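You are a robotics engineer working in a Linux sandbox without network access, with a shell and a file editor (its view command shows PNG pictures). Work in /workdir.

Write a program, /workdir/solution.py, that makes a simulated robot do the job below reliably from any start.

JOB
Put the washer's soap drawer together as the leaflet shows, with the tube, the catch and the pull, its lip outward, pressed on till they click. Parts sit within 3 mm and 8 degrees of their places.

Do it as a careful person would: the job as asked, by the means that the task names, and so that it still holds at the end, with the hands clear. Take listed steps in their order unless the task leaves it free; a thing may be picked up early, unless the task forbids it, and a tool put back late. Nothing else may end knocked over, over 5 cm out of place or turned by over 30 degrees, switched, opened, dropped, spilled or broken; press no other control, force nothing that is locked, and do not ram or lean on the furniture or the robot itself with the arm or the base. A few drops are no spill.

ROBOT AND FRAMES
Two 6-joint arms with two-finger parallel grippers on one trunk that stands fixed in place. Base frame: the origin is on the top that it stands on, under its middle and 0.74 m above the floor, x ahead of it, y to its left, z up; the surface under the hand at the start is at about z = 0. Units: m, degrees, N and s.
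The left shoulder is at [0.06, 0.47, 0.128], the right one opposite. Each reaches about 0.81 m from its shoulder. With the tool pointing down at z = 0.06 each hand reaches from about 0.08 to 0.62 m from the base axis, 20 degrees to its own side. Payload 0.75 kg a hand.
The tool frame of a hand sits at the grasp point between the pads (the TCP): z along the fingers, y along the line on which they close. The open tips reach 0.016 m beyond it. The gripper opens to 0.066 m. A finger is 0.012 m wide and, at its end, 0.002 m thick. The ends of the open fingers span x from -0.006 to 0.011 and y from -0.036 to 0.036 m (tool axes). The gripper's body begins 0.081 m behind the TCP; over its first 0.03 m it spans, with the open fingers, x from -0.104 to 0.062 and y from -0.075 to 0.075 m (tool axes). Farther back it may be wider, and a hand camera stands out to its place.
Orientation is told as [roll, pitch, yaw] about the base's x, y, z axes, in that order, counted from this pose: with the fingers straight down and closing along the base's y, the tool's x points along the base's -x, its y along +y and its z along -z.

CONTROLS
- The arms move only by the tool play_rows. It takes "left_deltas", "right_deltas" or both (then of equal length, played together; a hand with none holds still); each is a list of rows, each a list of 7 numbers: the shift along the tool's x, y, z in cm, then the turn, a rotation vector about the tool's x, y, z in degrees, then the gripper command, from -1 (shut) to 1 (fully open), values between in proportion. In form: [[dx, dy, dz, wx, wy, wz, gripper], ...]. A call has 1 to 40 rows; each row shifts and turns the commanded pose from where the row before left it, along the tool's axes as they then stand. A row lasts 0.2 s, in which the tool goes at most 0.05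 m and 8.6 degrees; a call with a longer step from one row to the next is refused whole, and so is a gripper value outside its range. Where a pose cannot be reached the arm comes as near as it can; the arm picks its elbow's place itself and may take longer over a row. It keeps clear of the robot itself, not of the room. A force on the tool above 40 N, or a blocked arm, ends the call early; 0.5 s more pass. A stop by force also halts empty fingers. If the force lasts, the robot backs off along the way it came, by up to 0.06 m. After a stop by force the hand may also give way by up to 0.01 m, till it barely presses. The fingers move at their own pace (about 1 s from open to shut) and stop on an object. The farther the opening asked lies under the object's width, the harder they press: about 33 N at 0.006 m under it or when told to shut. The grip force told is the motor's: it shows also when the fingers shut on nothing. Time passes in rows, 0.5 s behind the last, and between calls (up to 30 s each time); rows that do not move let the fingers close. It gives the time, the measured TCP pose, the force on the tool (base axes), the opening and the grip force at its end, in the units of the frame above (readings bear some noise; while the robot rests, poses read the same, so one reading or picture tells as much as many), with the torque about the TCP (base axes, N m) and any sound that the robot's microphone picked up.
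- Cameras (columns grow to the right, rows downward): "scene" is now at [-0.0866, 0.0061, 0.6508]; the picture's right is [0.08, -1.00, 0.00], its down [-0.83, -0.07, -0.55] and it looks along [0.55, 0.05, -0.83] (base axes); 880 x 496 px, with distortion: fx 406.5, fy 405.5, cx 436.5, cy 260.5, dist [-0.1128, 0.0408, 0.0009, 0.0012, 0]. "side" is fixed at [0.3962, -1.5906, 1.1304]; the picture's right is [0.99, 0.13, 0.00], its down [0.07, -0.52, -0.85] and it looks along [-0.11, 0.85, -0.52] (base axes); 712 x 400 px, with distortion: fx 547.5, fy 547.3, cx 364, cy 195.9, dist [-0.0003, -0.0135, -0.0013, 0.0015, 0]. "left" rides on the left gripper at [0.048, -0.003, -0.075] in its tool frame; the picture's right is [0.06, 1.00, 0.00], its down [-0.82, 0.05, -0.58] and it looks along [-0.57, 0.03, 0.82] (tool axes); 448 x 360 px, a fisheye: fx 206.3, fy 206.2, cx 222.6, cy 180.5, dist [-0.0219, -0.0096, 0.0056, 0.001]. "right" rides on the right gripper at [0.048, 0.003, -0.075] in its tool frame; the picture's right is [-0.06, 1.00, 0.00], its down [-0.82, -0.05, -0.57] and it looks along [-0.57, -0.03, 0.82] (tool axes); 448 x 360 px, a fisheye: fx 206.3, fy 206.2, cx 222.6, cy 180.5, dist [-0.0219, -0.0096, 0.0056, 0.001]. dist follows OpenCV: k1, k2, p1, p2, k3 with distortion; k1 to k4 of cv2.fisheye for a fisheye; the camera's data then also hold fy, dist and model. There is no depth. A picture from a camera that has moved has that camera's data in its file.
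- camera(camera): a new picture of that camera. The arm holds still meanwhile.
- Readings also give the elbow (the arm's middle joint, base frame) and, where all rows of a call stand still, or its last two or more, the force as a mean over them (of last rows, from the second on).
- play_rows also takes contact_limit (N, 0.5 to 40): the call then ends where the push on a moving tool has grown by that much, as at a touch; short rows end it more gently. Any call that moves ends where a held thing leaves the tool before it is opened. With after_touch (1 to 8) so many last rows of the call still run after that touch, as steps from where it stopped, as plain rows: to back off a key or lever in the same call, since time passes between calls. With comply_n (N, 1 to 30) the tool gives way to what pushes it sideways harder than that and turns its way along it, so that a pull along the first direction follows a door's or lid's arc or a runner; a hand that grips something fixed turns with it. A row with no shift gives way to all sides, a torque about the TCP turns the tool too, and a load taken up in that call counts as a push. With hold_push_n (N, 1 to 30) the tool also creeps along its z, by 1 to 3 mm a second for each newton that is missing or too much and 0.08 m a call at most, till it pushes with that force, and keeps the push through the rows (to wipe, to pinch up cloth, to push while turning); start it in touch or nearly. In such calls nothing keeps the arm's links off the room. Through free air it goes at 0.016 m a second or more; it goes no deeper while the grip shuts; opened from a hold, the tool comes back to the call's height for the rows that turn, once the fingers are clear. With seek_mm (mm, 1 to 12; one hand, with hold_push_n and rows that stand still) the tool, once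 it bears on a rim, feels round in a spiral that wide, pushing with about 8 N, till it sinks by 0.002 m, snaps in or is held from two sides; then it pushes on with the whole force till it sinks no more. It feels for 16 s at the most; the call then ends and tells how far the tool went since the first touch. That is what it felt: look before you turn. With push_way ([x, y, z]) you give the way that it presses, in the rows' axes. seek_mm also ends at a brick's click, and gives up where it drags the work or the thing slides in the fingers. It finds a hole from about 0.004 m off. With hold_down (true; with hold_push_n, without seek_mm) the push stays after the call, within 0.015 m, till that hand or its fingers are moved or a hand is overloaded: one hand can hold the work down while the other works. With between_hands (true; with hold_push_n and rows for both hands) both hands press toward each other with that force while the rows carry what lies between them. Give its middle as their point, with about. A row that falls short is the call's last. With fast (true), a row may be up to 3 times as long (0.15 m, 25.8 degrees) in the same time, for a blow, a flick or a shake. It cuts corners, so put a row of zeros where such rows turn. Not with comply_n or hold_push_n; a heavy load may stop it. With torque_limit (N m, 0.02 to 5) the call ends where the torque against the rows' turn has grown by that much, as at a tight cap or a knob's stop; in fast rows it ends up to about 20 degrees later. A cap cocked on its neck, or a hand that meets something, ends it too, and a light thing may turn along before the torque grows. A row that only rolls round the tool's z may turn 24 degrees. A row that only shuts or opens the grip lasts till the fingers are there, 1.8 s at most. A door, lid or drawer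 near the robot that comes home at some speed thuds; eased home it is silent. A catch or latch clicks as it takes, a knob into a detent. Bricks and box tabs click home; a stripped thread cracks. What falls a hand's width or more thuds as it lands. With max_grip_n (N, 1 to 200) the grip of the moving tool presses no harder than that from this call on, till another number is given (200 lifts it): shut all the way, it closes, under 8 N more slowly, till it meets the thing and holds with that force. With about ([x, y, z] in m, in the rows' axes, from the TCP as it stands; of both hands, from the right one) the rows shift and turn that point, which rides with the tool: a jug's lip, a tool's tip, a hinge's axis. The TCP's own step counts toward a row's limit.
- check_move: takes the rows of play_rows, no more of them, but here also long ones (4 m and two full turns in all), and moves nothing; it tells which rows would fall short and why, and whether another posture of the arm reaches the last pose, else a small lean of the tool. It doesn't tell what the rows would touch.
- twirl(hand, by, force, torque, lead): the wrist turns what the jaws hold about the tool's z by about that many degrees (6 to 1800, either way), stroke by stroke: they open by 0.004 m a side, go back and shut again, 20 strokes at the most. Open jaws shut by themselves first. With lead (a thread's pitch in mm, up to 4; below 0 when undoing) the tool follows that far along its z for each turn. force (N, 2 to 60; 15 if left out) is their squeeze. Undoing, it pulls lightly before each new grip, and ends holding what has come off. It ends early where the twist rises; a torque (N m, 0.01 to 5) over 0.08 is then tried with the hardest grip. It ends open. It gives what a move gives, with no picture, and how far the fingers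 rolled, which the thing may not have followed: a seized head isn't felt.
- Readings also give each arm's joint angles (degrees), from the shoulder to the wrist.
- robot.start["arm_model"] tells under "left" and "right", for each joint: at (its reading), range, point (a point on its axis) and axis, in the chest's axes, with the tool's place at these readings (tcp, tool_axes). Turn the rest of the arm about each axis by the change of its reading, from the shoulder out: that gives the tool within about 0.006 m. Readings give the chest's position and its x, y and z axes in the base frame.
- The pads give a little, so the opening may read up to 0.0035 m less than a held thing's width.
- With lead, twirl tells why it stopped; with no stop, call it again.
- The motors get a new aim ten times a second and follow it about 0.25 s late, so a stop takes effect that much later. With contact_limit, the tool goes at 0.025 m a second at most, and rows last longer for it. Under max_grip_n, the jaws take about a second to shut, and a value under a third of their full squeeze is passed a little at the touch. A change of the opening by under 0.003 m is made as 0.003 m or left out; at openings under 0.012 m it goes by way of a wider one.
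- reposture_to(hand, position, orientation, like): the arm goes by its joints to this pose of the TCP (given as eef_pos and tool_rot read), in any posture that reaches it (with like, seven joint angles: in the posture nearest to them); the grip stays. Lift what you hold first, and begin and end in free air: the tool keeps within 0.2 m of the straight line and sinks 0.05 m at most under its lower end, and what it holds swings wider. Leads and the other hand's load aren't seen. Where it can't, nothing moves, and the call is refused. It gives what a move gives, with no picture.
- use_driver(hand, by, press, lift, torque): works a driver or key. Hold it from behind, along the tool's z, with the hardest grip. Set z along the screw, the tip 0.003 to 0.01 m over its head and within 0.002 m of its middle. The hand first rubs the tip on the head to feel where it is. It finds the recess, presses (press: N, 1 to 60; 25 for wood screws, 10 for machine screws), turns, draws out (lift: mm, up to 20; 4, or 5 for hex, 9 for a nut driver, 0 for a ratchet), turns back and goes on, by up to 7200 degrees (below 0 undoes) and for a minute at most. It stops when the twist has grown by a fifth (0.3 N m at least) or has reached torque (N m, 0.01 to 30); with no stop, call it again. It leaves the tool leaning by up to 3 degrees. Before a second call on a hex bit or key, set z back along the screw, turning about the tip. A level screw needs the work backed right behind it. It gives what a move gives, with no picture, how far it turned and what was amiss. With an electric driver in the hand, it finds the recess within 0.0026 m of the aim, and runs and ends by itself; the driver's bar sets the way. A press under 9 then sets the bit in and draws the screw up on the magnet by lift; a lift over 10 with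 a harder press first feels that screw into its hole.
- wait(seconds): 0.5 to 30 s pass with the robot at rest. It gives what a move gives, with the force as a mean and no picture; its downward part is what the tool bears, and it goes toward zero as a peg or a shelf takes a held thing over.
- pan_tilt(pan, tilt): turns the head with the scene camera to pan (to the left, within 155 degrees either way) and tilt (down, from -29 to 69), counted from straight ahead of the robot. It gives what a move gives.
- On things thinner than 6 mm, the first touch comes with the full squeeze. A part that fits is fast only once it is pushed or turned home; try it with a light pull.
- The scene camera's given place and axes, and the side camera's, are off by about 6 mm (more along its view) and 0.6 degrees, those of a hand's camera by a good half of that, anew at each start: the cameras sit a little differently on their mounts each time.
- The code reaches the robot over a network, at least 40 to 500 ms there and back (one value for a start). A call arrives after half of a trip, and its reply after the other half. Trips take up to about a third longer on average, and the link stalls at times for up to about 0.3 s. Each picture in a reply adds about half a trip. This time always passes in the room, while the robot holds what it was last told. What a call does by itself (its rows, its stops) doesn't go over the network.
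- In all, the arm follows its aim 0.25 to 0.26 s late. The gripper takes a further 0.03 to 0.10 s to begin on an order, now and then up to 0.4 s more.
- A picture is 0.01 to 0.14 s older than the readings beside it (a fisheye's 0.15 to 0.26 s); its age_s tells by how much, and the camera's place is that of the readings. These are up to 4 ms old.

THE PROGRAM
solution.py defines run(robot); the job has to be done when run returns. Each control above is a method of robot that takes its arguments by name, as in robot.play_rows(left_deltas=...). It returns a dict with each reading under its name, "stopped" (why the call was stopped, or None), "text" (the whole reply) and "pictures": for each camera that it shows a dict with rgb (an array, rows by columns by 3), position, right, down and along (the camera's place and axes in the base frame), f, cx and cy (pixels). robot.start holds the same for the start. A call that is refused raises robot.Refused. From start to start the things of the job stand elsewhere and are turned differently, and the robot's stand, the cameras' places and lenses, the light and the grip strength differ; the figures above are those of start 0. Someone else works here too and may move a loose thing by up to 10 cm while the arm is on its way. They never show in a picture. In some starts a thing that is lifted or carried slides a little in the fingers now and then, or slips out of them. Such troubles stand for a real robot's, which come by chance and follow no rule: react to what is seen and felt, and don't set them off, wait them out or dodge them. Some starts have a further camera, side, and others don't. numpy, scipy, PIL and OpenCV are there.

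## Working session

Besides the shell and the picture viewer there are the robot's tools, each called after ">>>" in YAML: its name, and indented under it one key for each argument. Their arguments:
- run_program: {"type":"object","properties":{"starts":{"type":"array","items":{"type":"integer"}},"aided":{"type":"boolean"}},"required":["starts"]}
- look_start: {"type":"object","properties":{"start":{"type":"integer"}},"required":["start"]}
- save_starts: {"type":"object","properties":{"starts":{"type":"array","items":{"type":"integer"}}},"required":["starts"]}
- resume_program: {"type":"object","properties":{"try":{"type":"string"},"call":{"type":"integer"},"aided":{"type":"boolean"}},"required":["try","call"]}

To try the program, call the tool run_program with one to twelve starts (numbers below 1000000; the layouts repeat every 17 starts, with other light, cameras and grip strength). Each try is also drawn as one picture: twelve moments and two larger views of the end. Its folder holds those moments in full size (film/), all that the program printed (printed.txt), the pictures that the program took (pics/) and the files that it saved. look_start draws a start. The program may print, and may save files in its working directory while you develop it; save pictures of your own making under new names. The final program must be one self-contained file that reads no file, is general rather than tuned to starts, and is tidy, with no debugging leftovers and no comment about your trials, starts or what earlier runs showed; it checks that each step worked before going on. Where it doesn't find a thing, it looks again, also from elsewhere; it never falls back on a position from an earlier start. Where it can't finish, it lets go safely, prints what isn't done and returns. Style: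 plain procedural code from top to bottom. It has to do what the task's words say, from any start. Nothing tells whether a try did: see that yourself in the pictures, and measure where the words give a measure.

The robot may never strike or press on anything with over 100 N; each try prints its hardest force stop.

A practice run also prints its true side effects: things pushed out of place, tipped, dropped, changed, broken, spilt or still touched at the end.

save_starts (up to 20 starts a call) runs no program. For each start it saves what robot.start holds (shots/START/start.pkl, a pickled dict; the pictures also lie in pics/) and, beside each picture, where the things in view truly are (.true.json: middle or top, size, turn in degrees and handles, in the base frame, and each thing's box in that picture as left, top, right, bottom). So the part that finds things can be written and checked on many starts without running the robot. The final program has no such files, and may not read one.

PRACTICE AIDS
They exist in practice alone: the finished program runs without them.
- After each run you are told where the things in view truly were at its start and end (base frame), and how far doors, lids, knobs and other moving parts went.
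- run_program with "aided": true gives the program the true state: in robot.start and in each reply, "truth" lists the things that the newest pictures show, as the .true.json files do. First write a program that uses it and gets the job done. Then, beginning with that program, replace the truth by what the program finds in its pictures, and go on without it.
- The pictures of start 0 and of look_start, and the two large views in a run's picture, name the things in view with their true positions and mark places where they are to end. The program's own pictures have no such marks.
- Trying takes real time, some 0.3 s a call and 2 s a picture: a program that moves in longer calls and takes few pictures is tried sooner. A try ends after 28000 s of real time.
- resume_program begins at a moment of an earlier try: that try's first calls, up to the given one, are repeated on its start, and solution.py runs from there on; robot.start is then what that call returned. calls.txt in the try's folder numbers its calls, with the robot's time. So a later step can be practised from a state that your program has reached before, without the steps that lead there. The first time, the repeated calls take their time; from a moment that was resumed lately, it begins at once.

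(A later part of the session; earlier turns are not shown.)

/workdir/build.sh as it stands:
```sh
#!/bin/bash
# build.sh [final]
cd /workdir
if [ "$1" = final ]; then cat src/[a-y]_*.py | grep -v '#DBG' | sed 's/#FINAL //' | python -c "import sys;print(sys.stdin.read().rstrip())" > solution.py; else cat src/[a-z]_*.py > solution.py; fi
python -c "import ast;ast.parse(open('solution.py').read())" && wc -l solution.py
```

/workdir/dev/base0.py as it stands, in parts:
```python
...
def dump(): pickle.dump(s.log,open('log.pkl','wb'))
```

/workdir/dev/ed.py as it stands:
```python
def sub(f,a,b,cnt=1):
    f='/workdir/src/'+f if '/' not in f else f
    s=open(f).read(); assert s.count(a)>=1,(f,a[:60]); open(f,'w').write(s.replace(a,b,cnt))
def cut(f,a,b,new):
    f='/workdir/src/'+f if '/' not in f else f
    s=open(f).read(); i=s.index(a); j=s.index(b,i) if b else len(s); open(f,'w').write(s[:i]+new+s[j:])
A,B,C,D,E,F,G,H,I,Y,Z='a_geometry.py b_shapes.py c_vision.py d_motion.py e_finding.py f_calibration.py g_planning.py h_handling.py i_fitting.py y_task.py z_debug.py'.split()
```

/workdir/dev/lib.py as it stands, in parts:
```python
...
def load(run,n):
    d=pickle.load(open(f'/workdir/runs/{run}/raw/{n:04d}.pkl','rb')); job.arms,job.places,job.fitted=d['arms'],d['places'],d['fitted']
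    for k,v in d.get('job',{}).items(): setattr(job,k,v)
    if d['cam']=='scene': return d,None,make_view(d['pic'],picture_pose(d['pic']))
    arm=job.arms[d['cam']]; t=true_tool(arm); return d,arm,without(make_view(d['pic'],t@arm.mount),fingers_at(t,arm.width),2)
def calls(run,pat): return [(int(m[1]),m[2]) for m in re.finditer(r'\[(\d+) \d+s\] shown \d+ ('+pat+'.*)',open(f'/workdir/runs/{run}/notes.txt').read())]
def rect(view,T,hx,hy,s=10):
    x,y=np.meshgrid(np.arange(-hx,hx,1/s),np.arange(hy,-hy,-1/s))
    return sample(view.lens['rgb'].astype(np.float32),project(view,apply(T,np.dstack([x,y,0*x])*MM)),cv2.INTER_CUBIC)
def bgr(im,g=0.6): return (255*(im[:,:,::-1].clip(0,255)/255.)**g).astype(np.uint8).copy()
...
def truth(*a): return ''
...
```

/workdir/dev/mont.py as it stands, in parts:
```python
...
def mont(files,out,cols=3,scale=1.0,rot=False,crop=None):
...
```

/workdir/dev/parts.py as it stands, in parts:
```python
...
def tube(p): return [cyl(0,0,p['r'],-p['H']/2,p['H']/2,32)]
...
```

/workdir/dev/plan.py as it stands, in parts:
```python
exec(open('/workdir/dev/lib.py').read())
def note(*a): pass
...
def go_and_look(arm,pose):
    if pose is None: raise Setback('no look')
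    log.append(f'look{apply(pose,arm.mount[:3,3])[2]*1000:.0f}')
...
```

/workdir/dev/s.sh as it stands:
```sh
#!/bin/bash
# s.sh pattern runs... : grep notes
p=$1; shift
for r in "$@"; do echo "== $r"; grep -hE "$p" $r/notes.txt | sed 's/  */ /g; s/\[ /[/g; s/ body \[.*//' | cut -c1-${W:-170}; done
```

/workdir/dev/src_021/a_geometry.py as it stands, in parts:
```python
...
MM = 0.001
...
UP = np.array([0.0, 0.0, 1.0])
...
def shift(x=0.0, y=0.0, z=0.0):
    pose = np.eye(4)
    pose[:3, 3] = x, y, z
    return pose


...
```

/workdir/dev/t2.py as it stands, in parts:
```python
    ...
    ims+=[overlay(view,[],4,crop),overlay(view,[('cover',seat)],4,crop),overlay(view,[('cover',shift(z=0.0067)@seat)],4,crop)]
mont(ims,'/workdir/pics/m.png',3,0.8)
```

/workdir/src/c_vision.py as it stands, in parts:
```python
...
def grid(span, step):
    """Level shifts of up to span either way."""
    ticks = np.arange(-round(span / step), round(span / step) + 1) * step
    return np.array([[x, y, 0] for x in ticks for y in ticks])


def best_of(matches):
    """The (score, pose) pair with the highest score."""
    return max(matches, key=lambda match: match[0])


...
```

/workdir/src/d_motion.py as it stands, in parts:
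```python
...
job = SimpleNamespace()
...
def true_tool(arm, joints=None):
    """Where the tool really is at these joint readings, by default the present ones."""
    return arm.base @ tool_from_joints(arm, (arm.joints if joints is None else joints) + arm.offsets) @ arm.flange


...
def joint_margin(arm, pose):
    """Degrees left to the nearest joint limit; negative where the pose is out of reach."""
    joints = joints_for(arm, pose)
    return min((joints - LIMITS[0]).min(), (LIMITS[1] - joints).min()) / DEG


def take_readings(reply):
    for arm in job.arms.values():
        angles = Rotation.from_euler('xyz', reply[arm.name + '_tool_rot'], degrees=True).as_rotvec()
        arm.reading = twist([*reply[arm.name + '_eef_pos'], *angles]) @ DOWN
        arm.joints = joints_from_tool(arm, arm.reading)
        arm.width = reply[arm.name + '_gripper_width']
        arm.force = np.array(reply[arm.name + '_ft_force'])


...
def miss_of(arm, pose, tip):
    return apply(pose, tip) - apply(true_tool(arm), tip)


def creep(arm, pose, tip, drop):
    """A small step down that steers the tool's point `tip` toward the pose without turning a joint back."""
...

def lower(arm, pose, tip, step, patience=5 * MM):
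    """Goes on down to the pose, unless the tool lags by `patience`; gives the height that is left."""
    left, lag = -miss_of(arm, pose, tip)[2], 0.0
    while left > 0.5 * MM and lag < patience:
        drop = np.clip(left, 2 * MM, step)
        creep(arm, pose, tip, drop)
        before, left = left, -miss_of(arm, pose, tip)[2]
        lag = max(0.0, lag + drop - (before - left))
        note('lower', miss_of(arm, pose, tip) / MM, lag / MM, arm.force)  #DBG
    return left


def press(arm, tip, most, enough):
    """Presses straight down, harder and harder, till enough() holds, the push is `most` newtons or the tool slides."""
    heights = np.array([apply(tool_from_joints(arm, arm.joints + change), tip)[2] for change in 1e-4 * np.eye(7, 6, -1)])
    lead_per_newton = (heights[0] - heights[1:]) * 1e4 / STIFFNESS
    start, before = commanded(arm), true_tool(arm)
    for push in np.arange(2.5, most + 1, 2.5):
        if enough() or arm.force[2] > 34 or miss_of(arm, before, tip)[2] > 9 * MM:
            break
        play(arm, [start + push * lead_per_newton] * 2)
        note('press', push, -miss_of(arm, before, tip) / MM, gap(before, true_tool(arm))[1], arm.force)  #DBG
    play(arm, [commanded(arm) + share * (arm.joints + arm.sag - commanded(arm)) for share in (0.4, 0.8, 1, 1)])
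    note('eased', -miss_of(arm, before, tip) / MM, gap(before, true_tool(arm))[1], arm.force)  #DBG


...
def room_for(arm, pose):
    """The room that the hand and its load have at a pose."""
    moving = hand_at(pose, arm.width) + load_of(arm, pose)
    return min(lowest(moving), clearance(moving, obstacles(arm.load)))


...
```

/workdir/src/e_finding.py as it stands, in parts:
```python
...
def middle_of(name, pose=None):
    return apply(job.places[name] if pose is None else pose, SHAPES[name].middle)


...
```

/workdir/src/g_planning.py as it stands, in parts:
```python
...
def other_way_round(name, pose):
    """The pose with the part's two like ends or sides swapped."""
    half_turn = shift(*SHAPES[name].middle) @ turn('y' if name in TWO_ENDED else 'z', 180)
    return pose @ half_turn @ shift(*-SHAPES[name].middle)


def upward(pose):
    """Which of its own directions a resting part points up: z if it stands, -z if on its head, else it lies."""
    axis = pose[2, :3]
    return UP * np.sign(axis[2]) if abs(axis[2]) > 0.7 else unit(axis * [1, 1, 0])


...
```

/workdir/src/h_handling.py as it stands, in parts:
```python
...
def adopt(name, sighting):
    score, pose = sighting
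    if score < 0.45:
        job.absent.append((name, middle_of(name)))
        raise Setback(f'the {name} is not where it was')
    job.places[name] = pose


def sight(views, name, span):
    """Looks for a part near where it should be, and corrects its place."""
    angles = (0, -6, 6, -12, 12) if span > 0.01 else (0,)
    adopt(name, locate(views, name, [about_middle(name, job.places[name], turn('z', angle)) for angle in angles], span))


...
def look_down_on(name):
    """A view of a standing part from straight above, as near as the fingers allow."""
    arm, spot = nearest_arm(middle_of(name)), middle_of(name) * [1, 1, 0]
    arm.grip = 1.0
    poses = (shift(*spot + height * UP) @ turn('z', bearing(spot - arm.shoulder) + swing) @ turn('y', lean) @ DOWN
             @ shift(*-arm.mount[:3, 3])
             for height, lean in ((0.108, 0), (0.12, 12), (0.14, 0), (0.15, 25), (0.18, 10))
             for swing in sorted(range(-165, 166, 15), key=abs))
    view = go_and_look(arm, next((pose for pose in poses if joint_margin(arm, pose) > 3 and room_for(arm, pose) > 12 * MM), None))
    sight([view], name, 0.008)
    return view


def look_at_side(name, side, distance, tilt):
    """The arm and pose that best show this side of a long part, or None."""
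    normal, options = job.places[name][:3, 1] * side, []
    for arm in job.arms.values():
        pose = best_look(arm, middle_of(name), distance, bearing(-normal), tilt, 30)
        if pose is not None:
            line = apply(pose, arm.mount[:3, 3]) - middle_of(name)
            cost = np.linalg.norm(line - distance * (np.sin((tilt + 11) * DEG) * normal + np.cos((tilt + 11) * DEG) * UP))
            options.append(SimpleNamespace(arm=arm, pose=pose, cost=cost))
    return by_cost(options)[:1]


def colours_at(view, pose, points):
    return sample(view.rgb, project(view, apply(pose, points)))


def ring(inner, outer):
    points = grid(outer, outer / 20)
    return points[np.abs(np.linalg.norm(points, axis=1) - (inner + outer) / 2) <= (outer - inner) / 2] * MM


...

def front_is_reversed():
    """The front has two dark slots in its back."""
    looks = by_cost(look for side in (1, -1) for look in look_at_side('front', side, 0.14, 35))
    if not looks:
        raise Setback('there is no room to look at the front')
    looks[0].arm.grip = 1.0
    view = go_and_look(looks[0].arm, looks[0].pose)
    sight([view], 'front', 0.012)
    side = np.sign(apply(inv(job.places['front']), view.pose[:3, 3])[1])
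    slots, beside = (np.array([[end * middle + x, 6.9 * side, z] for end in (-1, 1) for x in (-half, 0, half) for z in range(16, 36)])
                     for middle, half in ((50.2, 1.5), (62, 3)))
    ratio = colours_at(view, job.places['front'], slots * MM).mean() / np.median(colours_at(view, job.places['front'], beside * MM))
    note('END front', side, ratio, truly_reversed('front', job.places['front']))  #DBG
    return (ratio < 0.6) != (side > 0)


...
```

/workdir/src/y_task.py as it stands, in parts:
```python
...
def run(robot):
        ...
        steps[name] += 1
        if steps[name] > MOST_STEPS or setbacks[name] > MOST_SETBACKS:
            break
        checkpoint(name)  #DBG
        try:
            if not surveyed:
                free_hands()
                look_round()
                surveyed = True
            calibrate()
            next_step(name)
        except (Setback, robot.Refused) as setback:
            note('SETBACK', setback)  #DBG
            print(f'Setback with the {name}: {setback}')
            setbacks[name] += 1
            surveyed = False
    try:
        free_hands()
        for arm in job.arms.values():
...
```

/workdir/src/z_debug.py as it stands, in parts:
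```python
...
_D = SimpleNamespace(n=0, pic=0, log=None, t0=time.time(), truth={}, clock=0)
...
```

```bash
cd /workdir && W=200 dev/s.sh "REPLY|HOLD CH|END|MOVE|gripped|put down|\] hold|lower" runs/023_start42 runs/023_start38 | cut -c1-190; grep "locate" runs/023_start38/notes.txt | tail -2; ls runs/023_start38/shown | tail -3; ls runs/023_start42/shown | tail -3
```

```text
== runs/023_start42
[31 64s] MOVE tube right 1.12 [0.25 -0.22 0. ] [26.22 30.77 108.75 41.2 70.8 -140.53] [75.39 33.22 101.18 -38.06 79.55 -35.78]
[50 93s] gripped tube 14.50 15.00 [0.65 0.46 0.26 -0.05 -0.1 -0.01]
[52 95s] hold tube [-0.33 -0.09 0.37 -0.03 -1.61 0.37] 14.50 0.87 0.69
[54 102s] hold tube [-0.58 0.18 2.02 0.03 1.95 -0.14] 14.50 0.98 0.71
[54 102s] HOLD CHANGED
[57 107s] lower [-0.86 -0.26 -9.16] 0.00 [-0.8 0.2 1.3]
[58 108s] lower [-0.43 0.4 -5.6 ] 0.00 [-0.1 0.2 1.1]
[59 110s] lower [0.08 0.55 -5.01] 2.42 [0.1 0.4 5.1]
[60 110s] lower [0.1 0.4 -4.95] 5.35 [-2.8 -1.8 13. ]
[60 110s] put down [-0.25 -0.45 2.98 -0.52 -0.23 -0.18]
[64 119s] END tube 0.56 TRUE [-204.99 -78.02] z[0.0, 0.04] tilt 180 yaw 62.0
[66 124s] END tube extra TRUE [-204.99 -78.02] z[0.0, 0.04] tilt 180 yaw 62.0
[68 131s] END tube extra TRUE [-204.99 -78.02] z[0.0, 0.04] tilt 180 yaw 62.0
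[68 131s] MOVE tube right 1.04 [0.27 -0.23 0.01] [75.05 33.52 101.54 -37.96 79.17 -35.21] [30.84 35.92 99.23 31.77 80.35 -145.74]
[79 151s] gripped tube 14.90 15.00 [-0.12 -0.19 -0.18 0.22 -0.39 -0.11]
[81 154s] hold tube [0.95 -0.16 0.44 0.42 -2.7 0.06] 14.90 0.79 0.80
[83 160s] hold tube [-0.03 -0.29 0.19 -0.05 0.65 0.38] 14.50 0.79 0.71
[86 166s] lower [-1.07 -0.91 -9.86] 0.00 [0.1 -0.5 0.6]
[87 166s] lower [-0.39 -0.57 -5.83] 0.00 [0.9 0. 0.4]
[88 168s] lower [0.1 -0.03 -2.09] 0.00 [0.2 -0.1 1.4]
[89 168s] lower [0.2 -0.05 -1.9 ] 1.90 [1.5 -0.1 3.6]
[90 170s] lower [0.19 -0.15 -1.9 ] 3.90 [0.9 -1.1 7.4]
[91 170s] lower [0.28 -0.29 -1.62] 5.62 [-0.8 -2.1 10.4]
[91 170s] put down [-0.22 -0.46 0.37 -0.27 0.14 -0.1 ]
[93 173s] MOVE tube right 0.13 [0.27 -0.22 0.01] [52.86 17.47 113.71 -2.17 49.95 -106.48] [52.72 17.26 114.01 -2.21 49.81 -126.59]
[104 193s] gripped tube 14.50 15.00 [-0.07 0.26 0.1 0.25 -0.01 -0.13]
[106 195s] hold tube [0.02 -0.05 -0.11 -0.09 3.19 -0.13] 14.50 0.98 0.81
[106 195s] HOLD CHANGED
[108 198s] hold tube [0.02 -0.09 0.5 -0.08 1.96 -0.34] 14.50 0.91 0.92
[111 203s] lower [-0.14 0.83 -9.51] 0.71 [-0.5 0.7 0.7]
[112 204s] lower [-0.78 -0.22 -5.92] 0.12 [0.8 0.3 0.9]
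[113 206s] lower [-0.43 -0.53 -4.45] 1.65 [0.2 -1.1 7.7]
[114 206s] lower [-0.14 -0.7 -3.66] 3.85 [-0.8 -1.9 11.9]
[115 208s] lower [-0.09 -0.73 -3.58] 6.77 [-3. -3.6 19.4]
[115 208s] put down [-0.71 1.72 -0.1 0.42 -0.1 -0.27]
[117 211s] MOVE tube right 0.93 [0.25 -0.22 0. ] [80.5 18.55 129.82 -71.02 49.48 137.21] [32.73 37.47 93.51 26.91 86.97 31.32]
[128 234s] gripped tube 14.50 15.00 [0.37 -0.27 1.22 0.12 0.33 -0.26]
[130 236s] hold tube [-0.37 -0.08 -0.07 -0.03 -1.17 -0.07] 14.50 0.89 0.53
[132 242s] hold tube [0.49 0. 0.12 0.43 0.54 0.05] 14.50 1.00 0.74
[134 246s] REPLY play_rows ['stopped in row 4 (right hand): the held thing left the tool; the commanded pose is now the measured one']
== runs/023_start38
[31 67s] MOVE tube right 1.92 [0.27 -0.22 0. ] [47.87 43.76 83.55 5.12 91.83 10.8 ] [25.68 33.44 103.99 38.36 78.91 -142.96]
[42 88s] gripped tube 14.60 15.00 [-1.04 0. -0.72 -0.07 -0.44 -0.24]
[44 90s] hold tube [0.36 -0.29 2.36 -0.05 -1.2 0.33] 14.60 0.74 0.77
[44 90s] HOLD CHANGED
[46 96s] hold tube [-0.62 0.37 0.67 0.44 2.63 -0.05] 14.60 0.95 0.44
[49 102s] lower [-1.16 -0.23 -9.26] 0.04 [-0.2 -0.2 1.5]
[50 104s] lower [-0.58 0.16 -7.03] 0.81 [0.5 -0.2 2. ]
[51 105s] lower [-0.51 -0.07 -4.4 ] 1.18 [0.8 -0.4 4. ]
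[52 106s] lower [-0.22 -0.31 -4.43] 4.21 [1. -2.2 10.5]
[53 107s] lower [-0.34 -0.45 -4.35] 7.13 [0.9 -4.1 14.6]
[53 107s] put down [-0.85 -0.14 2.36 -0.49 0.68 0.08]
[57 117s] END tube 0.57 TRUE [175.24 -11.31] z[0.0, 0.04] tilt 0 yaw 32.0
[59 122s] END tube extra TRUE [175.24 -11.31] z[0.0, 0.04] tilt 0 yaw 32.0
[61 130s] END tube extra TRUE [175.24 -11.31] z[0.0, 0.04] tilt 0 yaw 32.0
[61 130s] MOVE tube right 1.35 [0.29 -0.23 0.01] [26.83 32.21 104.94 35.92 74.9 38.53] [29.63 35.62 100.7 31.66 78.11 -145.2 ]
[72 151s] gripped tube 14.60 15.00 [-0.45 -0.17 -0.14 0.05 -0.09 0.03]
[74 153s] hold tube [0.28 -0.08 1.41 -0.03 -1.21 0.04] 14.60 0.91 0.57
[76 161s] hold tube [-0.24 -0.04 -0.04 -0.01 -0.55 0.54] 14.60 0.83 0.55
[79 167s] lower [-1.87 -0.03 -8.62] 0.00 [1.1 -0.1 1.2]
[80 168s] lower [-0.8 -0.15 -5.69] 0.06 [-0.5 0.1 1.2]
[81 169s] lower [-0.49 -0.06 -4.58] 1.96 [1. -1.8 5.9]
[82 170s] lower [-0.51 -0.19 -4.49] 4.87 [1.4 -3.4 11. ]
[83 172s] lower [-0.71 -0.04 -3.82] 7.20 [0.1 -3.7 14.8]
[83 172s] put down [-0.34 1.74 -0.65 -0.25 0.12 -0.57]
[85 175s] MOVE tube right 0.11 [0.29 -0.22 0.01] [51.23 16.78 115.84 -1.66 46.73 -106.67] [51.2 16.54 116.18 -1.56 46.63 -126.76]
[96 196s] gripped tube 14.50 15.00 [0.37 -0.55 -0.12 -0.05 -0.12 -0.13]
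[98 198s] hold tube [-0.66 0.07 1.37 0.01 2.39 -0.25] 14.50 0.89 0.94
[100 200s] hold tube [-0.51 0.11 0.98 0.01 1.16 0.05] 14.50 0.82 0.82
[103 206s] lower [-0.58 -0.83 -8.89] 0.00 [1. 0.7 0.7]
[104 207s] lower [-0.22 -0.41 -5.86] 0.00 [0.5 0.1 1.3]
[105 209s] lower [-0.34 -0.2 -4.24] 1.38 [-1.1 -0.7 5.4]
[106 210s] lower [-0.37 -0.31 -4.15] 4.28 [-2.6 -3. 16.9]
[107 211s] lower [-0.5 -0.42 -4.15] 7.29 [-4.7 -4.9 25.9]
[107 211s] put down [-0.34 2.29 -0.52 0.41 -0.25 -0.3 ]
[109 214s] MOVE tube right 0.93 [0.27 -0.22 0. ] [79.06 17.81 132.27 -72.27 46.38 139.56] [37.69 41.63 86.7 17.39 92.74 23.65]
[120 238s] gripped tube 14.60 15.00 [-0.92 -0.08 -0.57 0.07 -0.05 0.42]
[122 240s] hold tube [-0.32 -0.08 0.1 -0. -0.56 -0.24] 14.60 0.90 0.30
[124 247s] hold tube [0.39 -0.21 0.93 0.43 0.3 0.06] 14.60 1.00 0.75
[127 253s] lower [-0.98 0.17 -8.65] 0.00 [0.7 0.5 0.5]
[128 254s] lower [-0.09 0.24 -5.83] 0.18 [0.7 0. 1.3]
[129 255s] lower [-0.1 0.11 -5.23] 2.58 [1.1 -1.8 6.3]
[130 256s] lower [-0.09 0.13 -5.12] 5.47 [1.5 -1.9 11. ]
[130 256s] put down [0.18 0.02 3.13 -0.11 -0.09 -0.14]
[134 264s] locate tube [-0.15 -1.26  0.21] [ 269.9  -221.44    0.21] -80.09 [0.26 0.5 ] 0.55
    adopt(name, locate(views, name, [about_middle(name, job.places[name], turn('z', angle)) for angle in angles], span))
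028.jpg
029.jpg
030.jpg
027.jpg
028.jpg
029.jpg
```

```bash
cd /workdir && cat > dev/t.py <<'EOF'
exec(open('/workdir/dev/lib.py').read())
def note(*a): pass
ims=[]; out=[]
L=[]
for run in sorted(glob.glob('/workdir/runs/02[23]_*')):
    run=run.split('/')[-1]
    for m in re.finditer(r'\[(\d+) \d+s\] END tube.*tilt (\d+)',open(f'/workdir/runs/{run}/notes.txt').read()): L.append((run,int(m[1]),int(m[2])))
L.append(('023_start38',134,180))
L.sort(key=lambda l:l[2])
pickle.dump(L,open('/tmp/ends.pkl','wb'))
for run,n,tilt in L:
    d,arm,view=load(run,n)
    top=shift(*middle_of('tube')*[1,1,2])
    im=bgr(rect(view,top,11,11,7),0.8); cv2.putText(im,f'{run[9:]} {n} t{tilt}',(2,12),0,0.4,(0,255,255),1); ims.append(im)
mont(ims,'/workdir/pics/m.png',8,1)
EOF
python dev/t.py
```

```text
(no output)
```

View /workdir/pics/m.png

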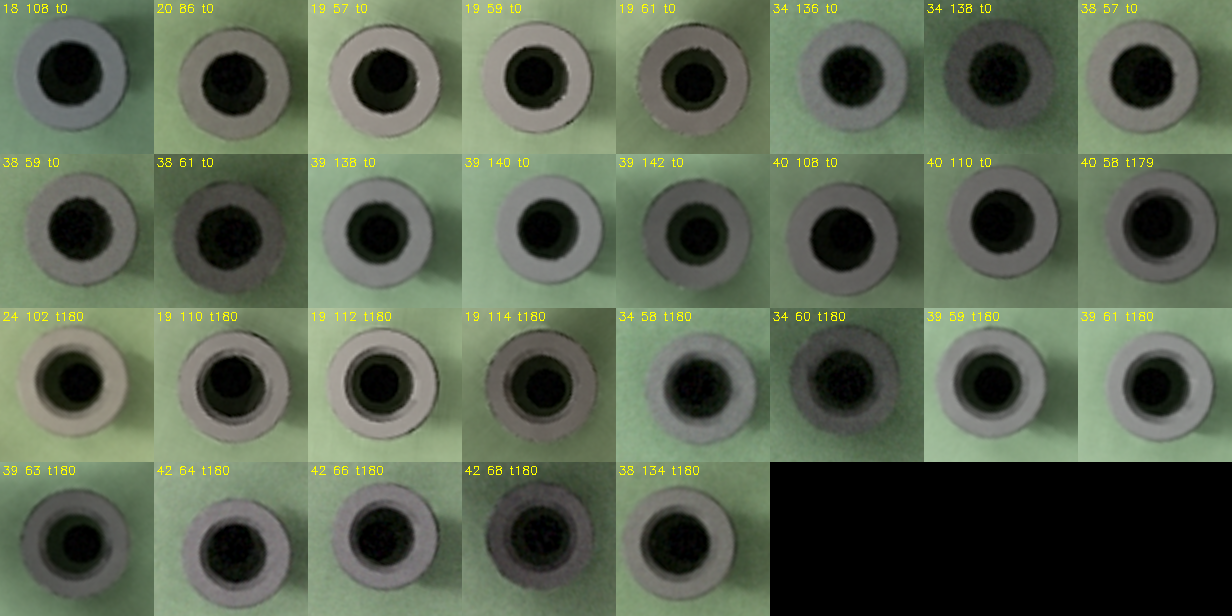

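```bash
cd /workdir && cat > dev/t.py <<'EOF'
exec(open('/workdir/dev/lib.py').read())
def note(*a): pass
L=pickle.load(open('/tmp/ends.pkl','rb'))
def polar(view,top,radii):
    a=np.arange(48)*np.pi/24
    pts=radii[None,:,None]*np.c_[np.cos(a),np.sin(a),0*a][:,None]*MM
    return colours_at(view,top,pts).mean(2),a
for run,n,tilt in L:
    d,arm,view=load(run,n)
    top=shift(*middle_of('tube')*[1,1,2])
    top = min((shift(*move) @ top for move in grid(4 * MM, 0.5 * MM)), key=lambda face: colours_at(view, face, ring(0, 4.5)).mean() - colours_at(view, face, ring(5.4, 6.6)).mean())
    radii=np.arange(3,7.6,0.05)
    P,a=polar(view,top,radii)
    face=P[:,(radii>6)&(radii<7)].mean(1,keepdims=True)
    Q=P/face
    def cross(level): return np.array([radii[np.nonzero(q<level)[0].max()] if (q<level).any() else 3 for q in Q[:,radii<6.5]])
    r3,r5,r8,r9=cross(0.3),cross(0.5),cross(0.8),cross(0.9)
    r4=cross(0.4)
    i=np.searchsorted(radii,r4)
    ch=np.array([q[k+8:k+18].mean() for q,k in zip(Q,i)])
    print(run[9:],n,tilt,np.array([r3.mean(),r5.mean(),r8.mean(),r9.mean()]),'w',round((r8-r3).mean(),2),round(np.median(r9-r5),2),'ch',round(np.median(ch),2),round(face.mean()))
EOF
python dev/t.py
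```

```text
18 108 0 [4.39 4.59 4.89 5.03] w 0.5 0.45 ch 0.92 93
20 86 0 [4.32 4.52 4.8  4.94] w 0.47 0.4 ch 0.92 92
19 57 0 [4.35 4.55 4.81 4.92] w 0.45 0.4 ch 0.95 126
19 59 0 [4.31 4.5  4.76 4.87] w 0.45 0.35 ch 0.95 127
19 61 0 [4.28 4.49 4.75 4.87] w 0.47 0.4 ch 0.94 84
34 136 0 [4.12 4.36 4.73 4.91] w 0.61 0.55 ch 0.86 96
34 138 0 [4.11 4.36 4.72 4.9 ] w 0.61 0.55 ch 0.86 52
38 57 0 [4.33 4.54 4.85 5.  ] w 0.52 0.45 ch 0.9 103
38 59 0 [4.27 4.49 4.8  4.94] w 0.53 0.45 ch 0.91 91
38 61 0 [4.32 4.54 4.84 5.  ] w 0.53 0.45 ch 0.9 51
39 138 0 [4.17 4.41 4.73 4.9 ] w 0.56 0.5 ch 0.88 110
39 140 0 [4.07 4.29 4.59 4.74] w 0.53 0.45 ch 0.9 113
39 142 0 [4.11 4.37 4.7  4.85] w 0.59 0.45 ch 0.89 69
40 108 0 [4.34 4.53 4.82 4.95] w 0.48 0.45 ch 0.92 75
40 110 0 [4.3  4.5  4.79 4.93] w 0.49 0.45 ch 0.93 82
40 58 179 [4.4  4.78 5.27 5.5 ] w 0.87 0.67 ch 0.79 79
24 102 180 [4.22 4.6  5.18 5.44] w 0.96 0.87 ch 0.75 126
19 110 180 [4.35 4.74 5.3  5.52] w 0.95 0.82 ch 0.74 112
19 112 180 [4.31 4.74 5.18 5.4 ] w 0.87 0.52 ch 0.81 136
19 114 180 [4.24 4.53 5.1  5.38] w 0.86 0.95 ch 0.72 76
34 58 180 [4.21 4.61 5.19 5.47] w 0.98 0.82 ch 0.74 106
34 60 180 [4.1  4.48 5.1  5.34] w 1.01 0.85 ch 0.68 54
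39 59 180 [4.24 4.62 5.21 5.47] w 0.97 0.92 ch 0.74 117
39 61 180 [4.16 4.54 5.05 5.27] w 0.89 0.6 ch 0.8 125
39 63 180 [4.05 4.49 5.19 5.44] w 1.14 1.0 ch 0.65 67
42 64 180 [4.22 4.59 5.12 5.34] w 0.9 0.75 ch 0.76 106
42 66 180 [4.12 4.47 4.94 5.18] w 0.82 0.67 ch 0.79 104
42 68 180 [4.08 4.49 5.19 5.42] w 1.11 1.0 ch 0.65 51
38 134 180 [4.41 4.78 5.31 5.55] w 0.9 0.8 ch 0.77 96
```

```bash
cd /workdir && mv dev/mode.py dev/mode_tube.py && python - <<'EOF'
exec(open('/workdir/dev/ed.py').read())
cut(H,"    view = go_and_look(arm, next((pose for pose in poses if joint_margin","def look_at_side",'''    return go_and_look(arm, next((pose for pose in poses if joint_margin(arm, pose) > 3 and room_for(arm, pose) > 12 * MM), None))


''')
cut(H,"def ring(inner","def front_is_reversed",'''def rings(radii):
    """Points at these distances (mm) along each of 48 level rays."""
    angles = np.arange(48) * np.pi / 24
    return np.c_[np.cos(angles), np.sin(angles), 0 * angles][:, None] * np.array(radii)[:, None] * MM


def tube_is_reversed():
    """The bore at the tube's lower end has a chamfer, so that its edge shows broad."""
    view, top = look_down_on('tube'), shift(*middle_of('tube') * [1, 1, 2])
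    contrast, top = best_of((1 - colours_at(view, face, rings((2, 3, 4))).mean() / colours_at(view, face, rings((5.5, 6.5))).mean(), face)
                            for face in (shift(*move) @ top for move in grid(6 * MM, 0.5 * MM)))
    adopt('tube', (contrast, shift(*(top[:3, 3] - middle_of('tube'))[:2]) @ job.places['tube']))
    light = colours_at(view, top, rings(np.arange(3, 6.5, 0.05))).mean(2) / colours_at(view, top, rings((6.2, 6.5, 6.8))).mean((1, 2))[:, None]
    breadth = 0.05 * ((light > 0.3) & (light < 0.8)).sum(1).mean()
    note('END tube', breadth, contrast, truth('tube'))  #DBG
    return breadth > 0.72


def catch_is_reversed():
    """The catch has pale lettering on its top, and a socket underneath."""
    view = look_down_on('catch')
    sight([view], 'catch', 0.008)
    red, green, _ = colours_at(view, job.places['catch'], grid(MM, 0.1 * MM) * [8, 3, 0] + 19.7 * MM * UP).mean(0)
    note('END catch', green / red, truth('catch'))  #DBG
    return green / red < 0.38


''')
cut(D,"def lower(arm, pose","def press(",'''def lower(arm, pose, tip, step):
    """Goes on down to the pose, unless the tool lags as if it bore on something; gives the height that is left."""
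    left, lag, free = -miss_of(arm, pose, tip)[2], 0.0, arm.force[2]
    while left > 0.5 * MM and lag < (3 if arm.force[2] > free + 9 else 5) * MM:
        drop = np.clip(left, 2 * MM, step)
        creep(arm, pose, tip, drop)
        before, left = left, -miss_of(arm, pose, tip)[2]
        lag = max(0.0, lag + drop - (before - left))
        note('lower', miss_of(arm, pose, tip) / MM, lag / MM, arm.force)  #DBG
    return left


''')
sub(Y,"    for arm in job.arms.values():\n        if arm.load and abs(","    for arm in job.arms.values():\n        if arm.load: note('LOAD', arm.load, arm.width, arm.gripped, (true_tool(arm) @ arm.hold)[:3, 3]); _D.lost = arm.load  #DBG\n        if arm.load and abs(")
sub(Y,"                surveyed = True\n","                surveyed = True\n                note('AFTER', truth(name))  #DBG\n")
EOF
cat > dev/t.py <<'EOF'
exec(open('/workdir/dev/lib.py').read())
for run,n,tilt in pickle.load(open('/tmp/ends.pkl','rb')):
    d,arm,view=load(run,n); job.absent=[]
    if upward(job.places['tube'])[2]<0: job.places['tube']=other_way_round('tube',job.places['tube'])
    look_down_on=lambda n:view
    def note(*a): print(f'{tilt}:{a[1]:.2f}/{a[2]:.2f}',end=' ')
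    tube_is_reversed()
EOF
./build.sh; python dev/t.py
```

```text
1858 solution.py
0:0.50/0.95 0:0.47/0.94 0:0.45/0.93 0:0.45/0.93 0:0.47/0.89 0:0.61/0.90 0:0.61/0.86 0:0.52/0.94 0:0.53/0.93 0:0.53/0.92 0:0.56/0.90 0:0.53/0.88 0:0.59/0.87 0:0.48/0.94 0:0.49/0.94 179:0.88/0.92 180:0.96/0.90 180:0.94/0.91 180:0.87/0.91 180:0.85/0.89 180:0.98/0.89 180:1.01/0.87 180:0.98/0.89 180:0.89/0.90 180:1.14/0.85 180:0.90/0.90 180:0.83/0.90 180:1.11/0.86 180:0.91/0.93 
```

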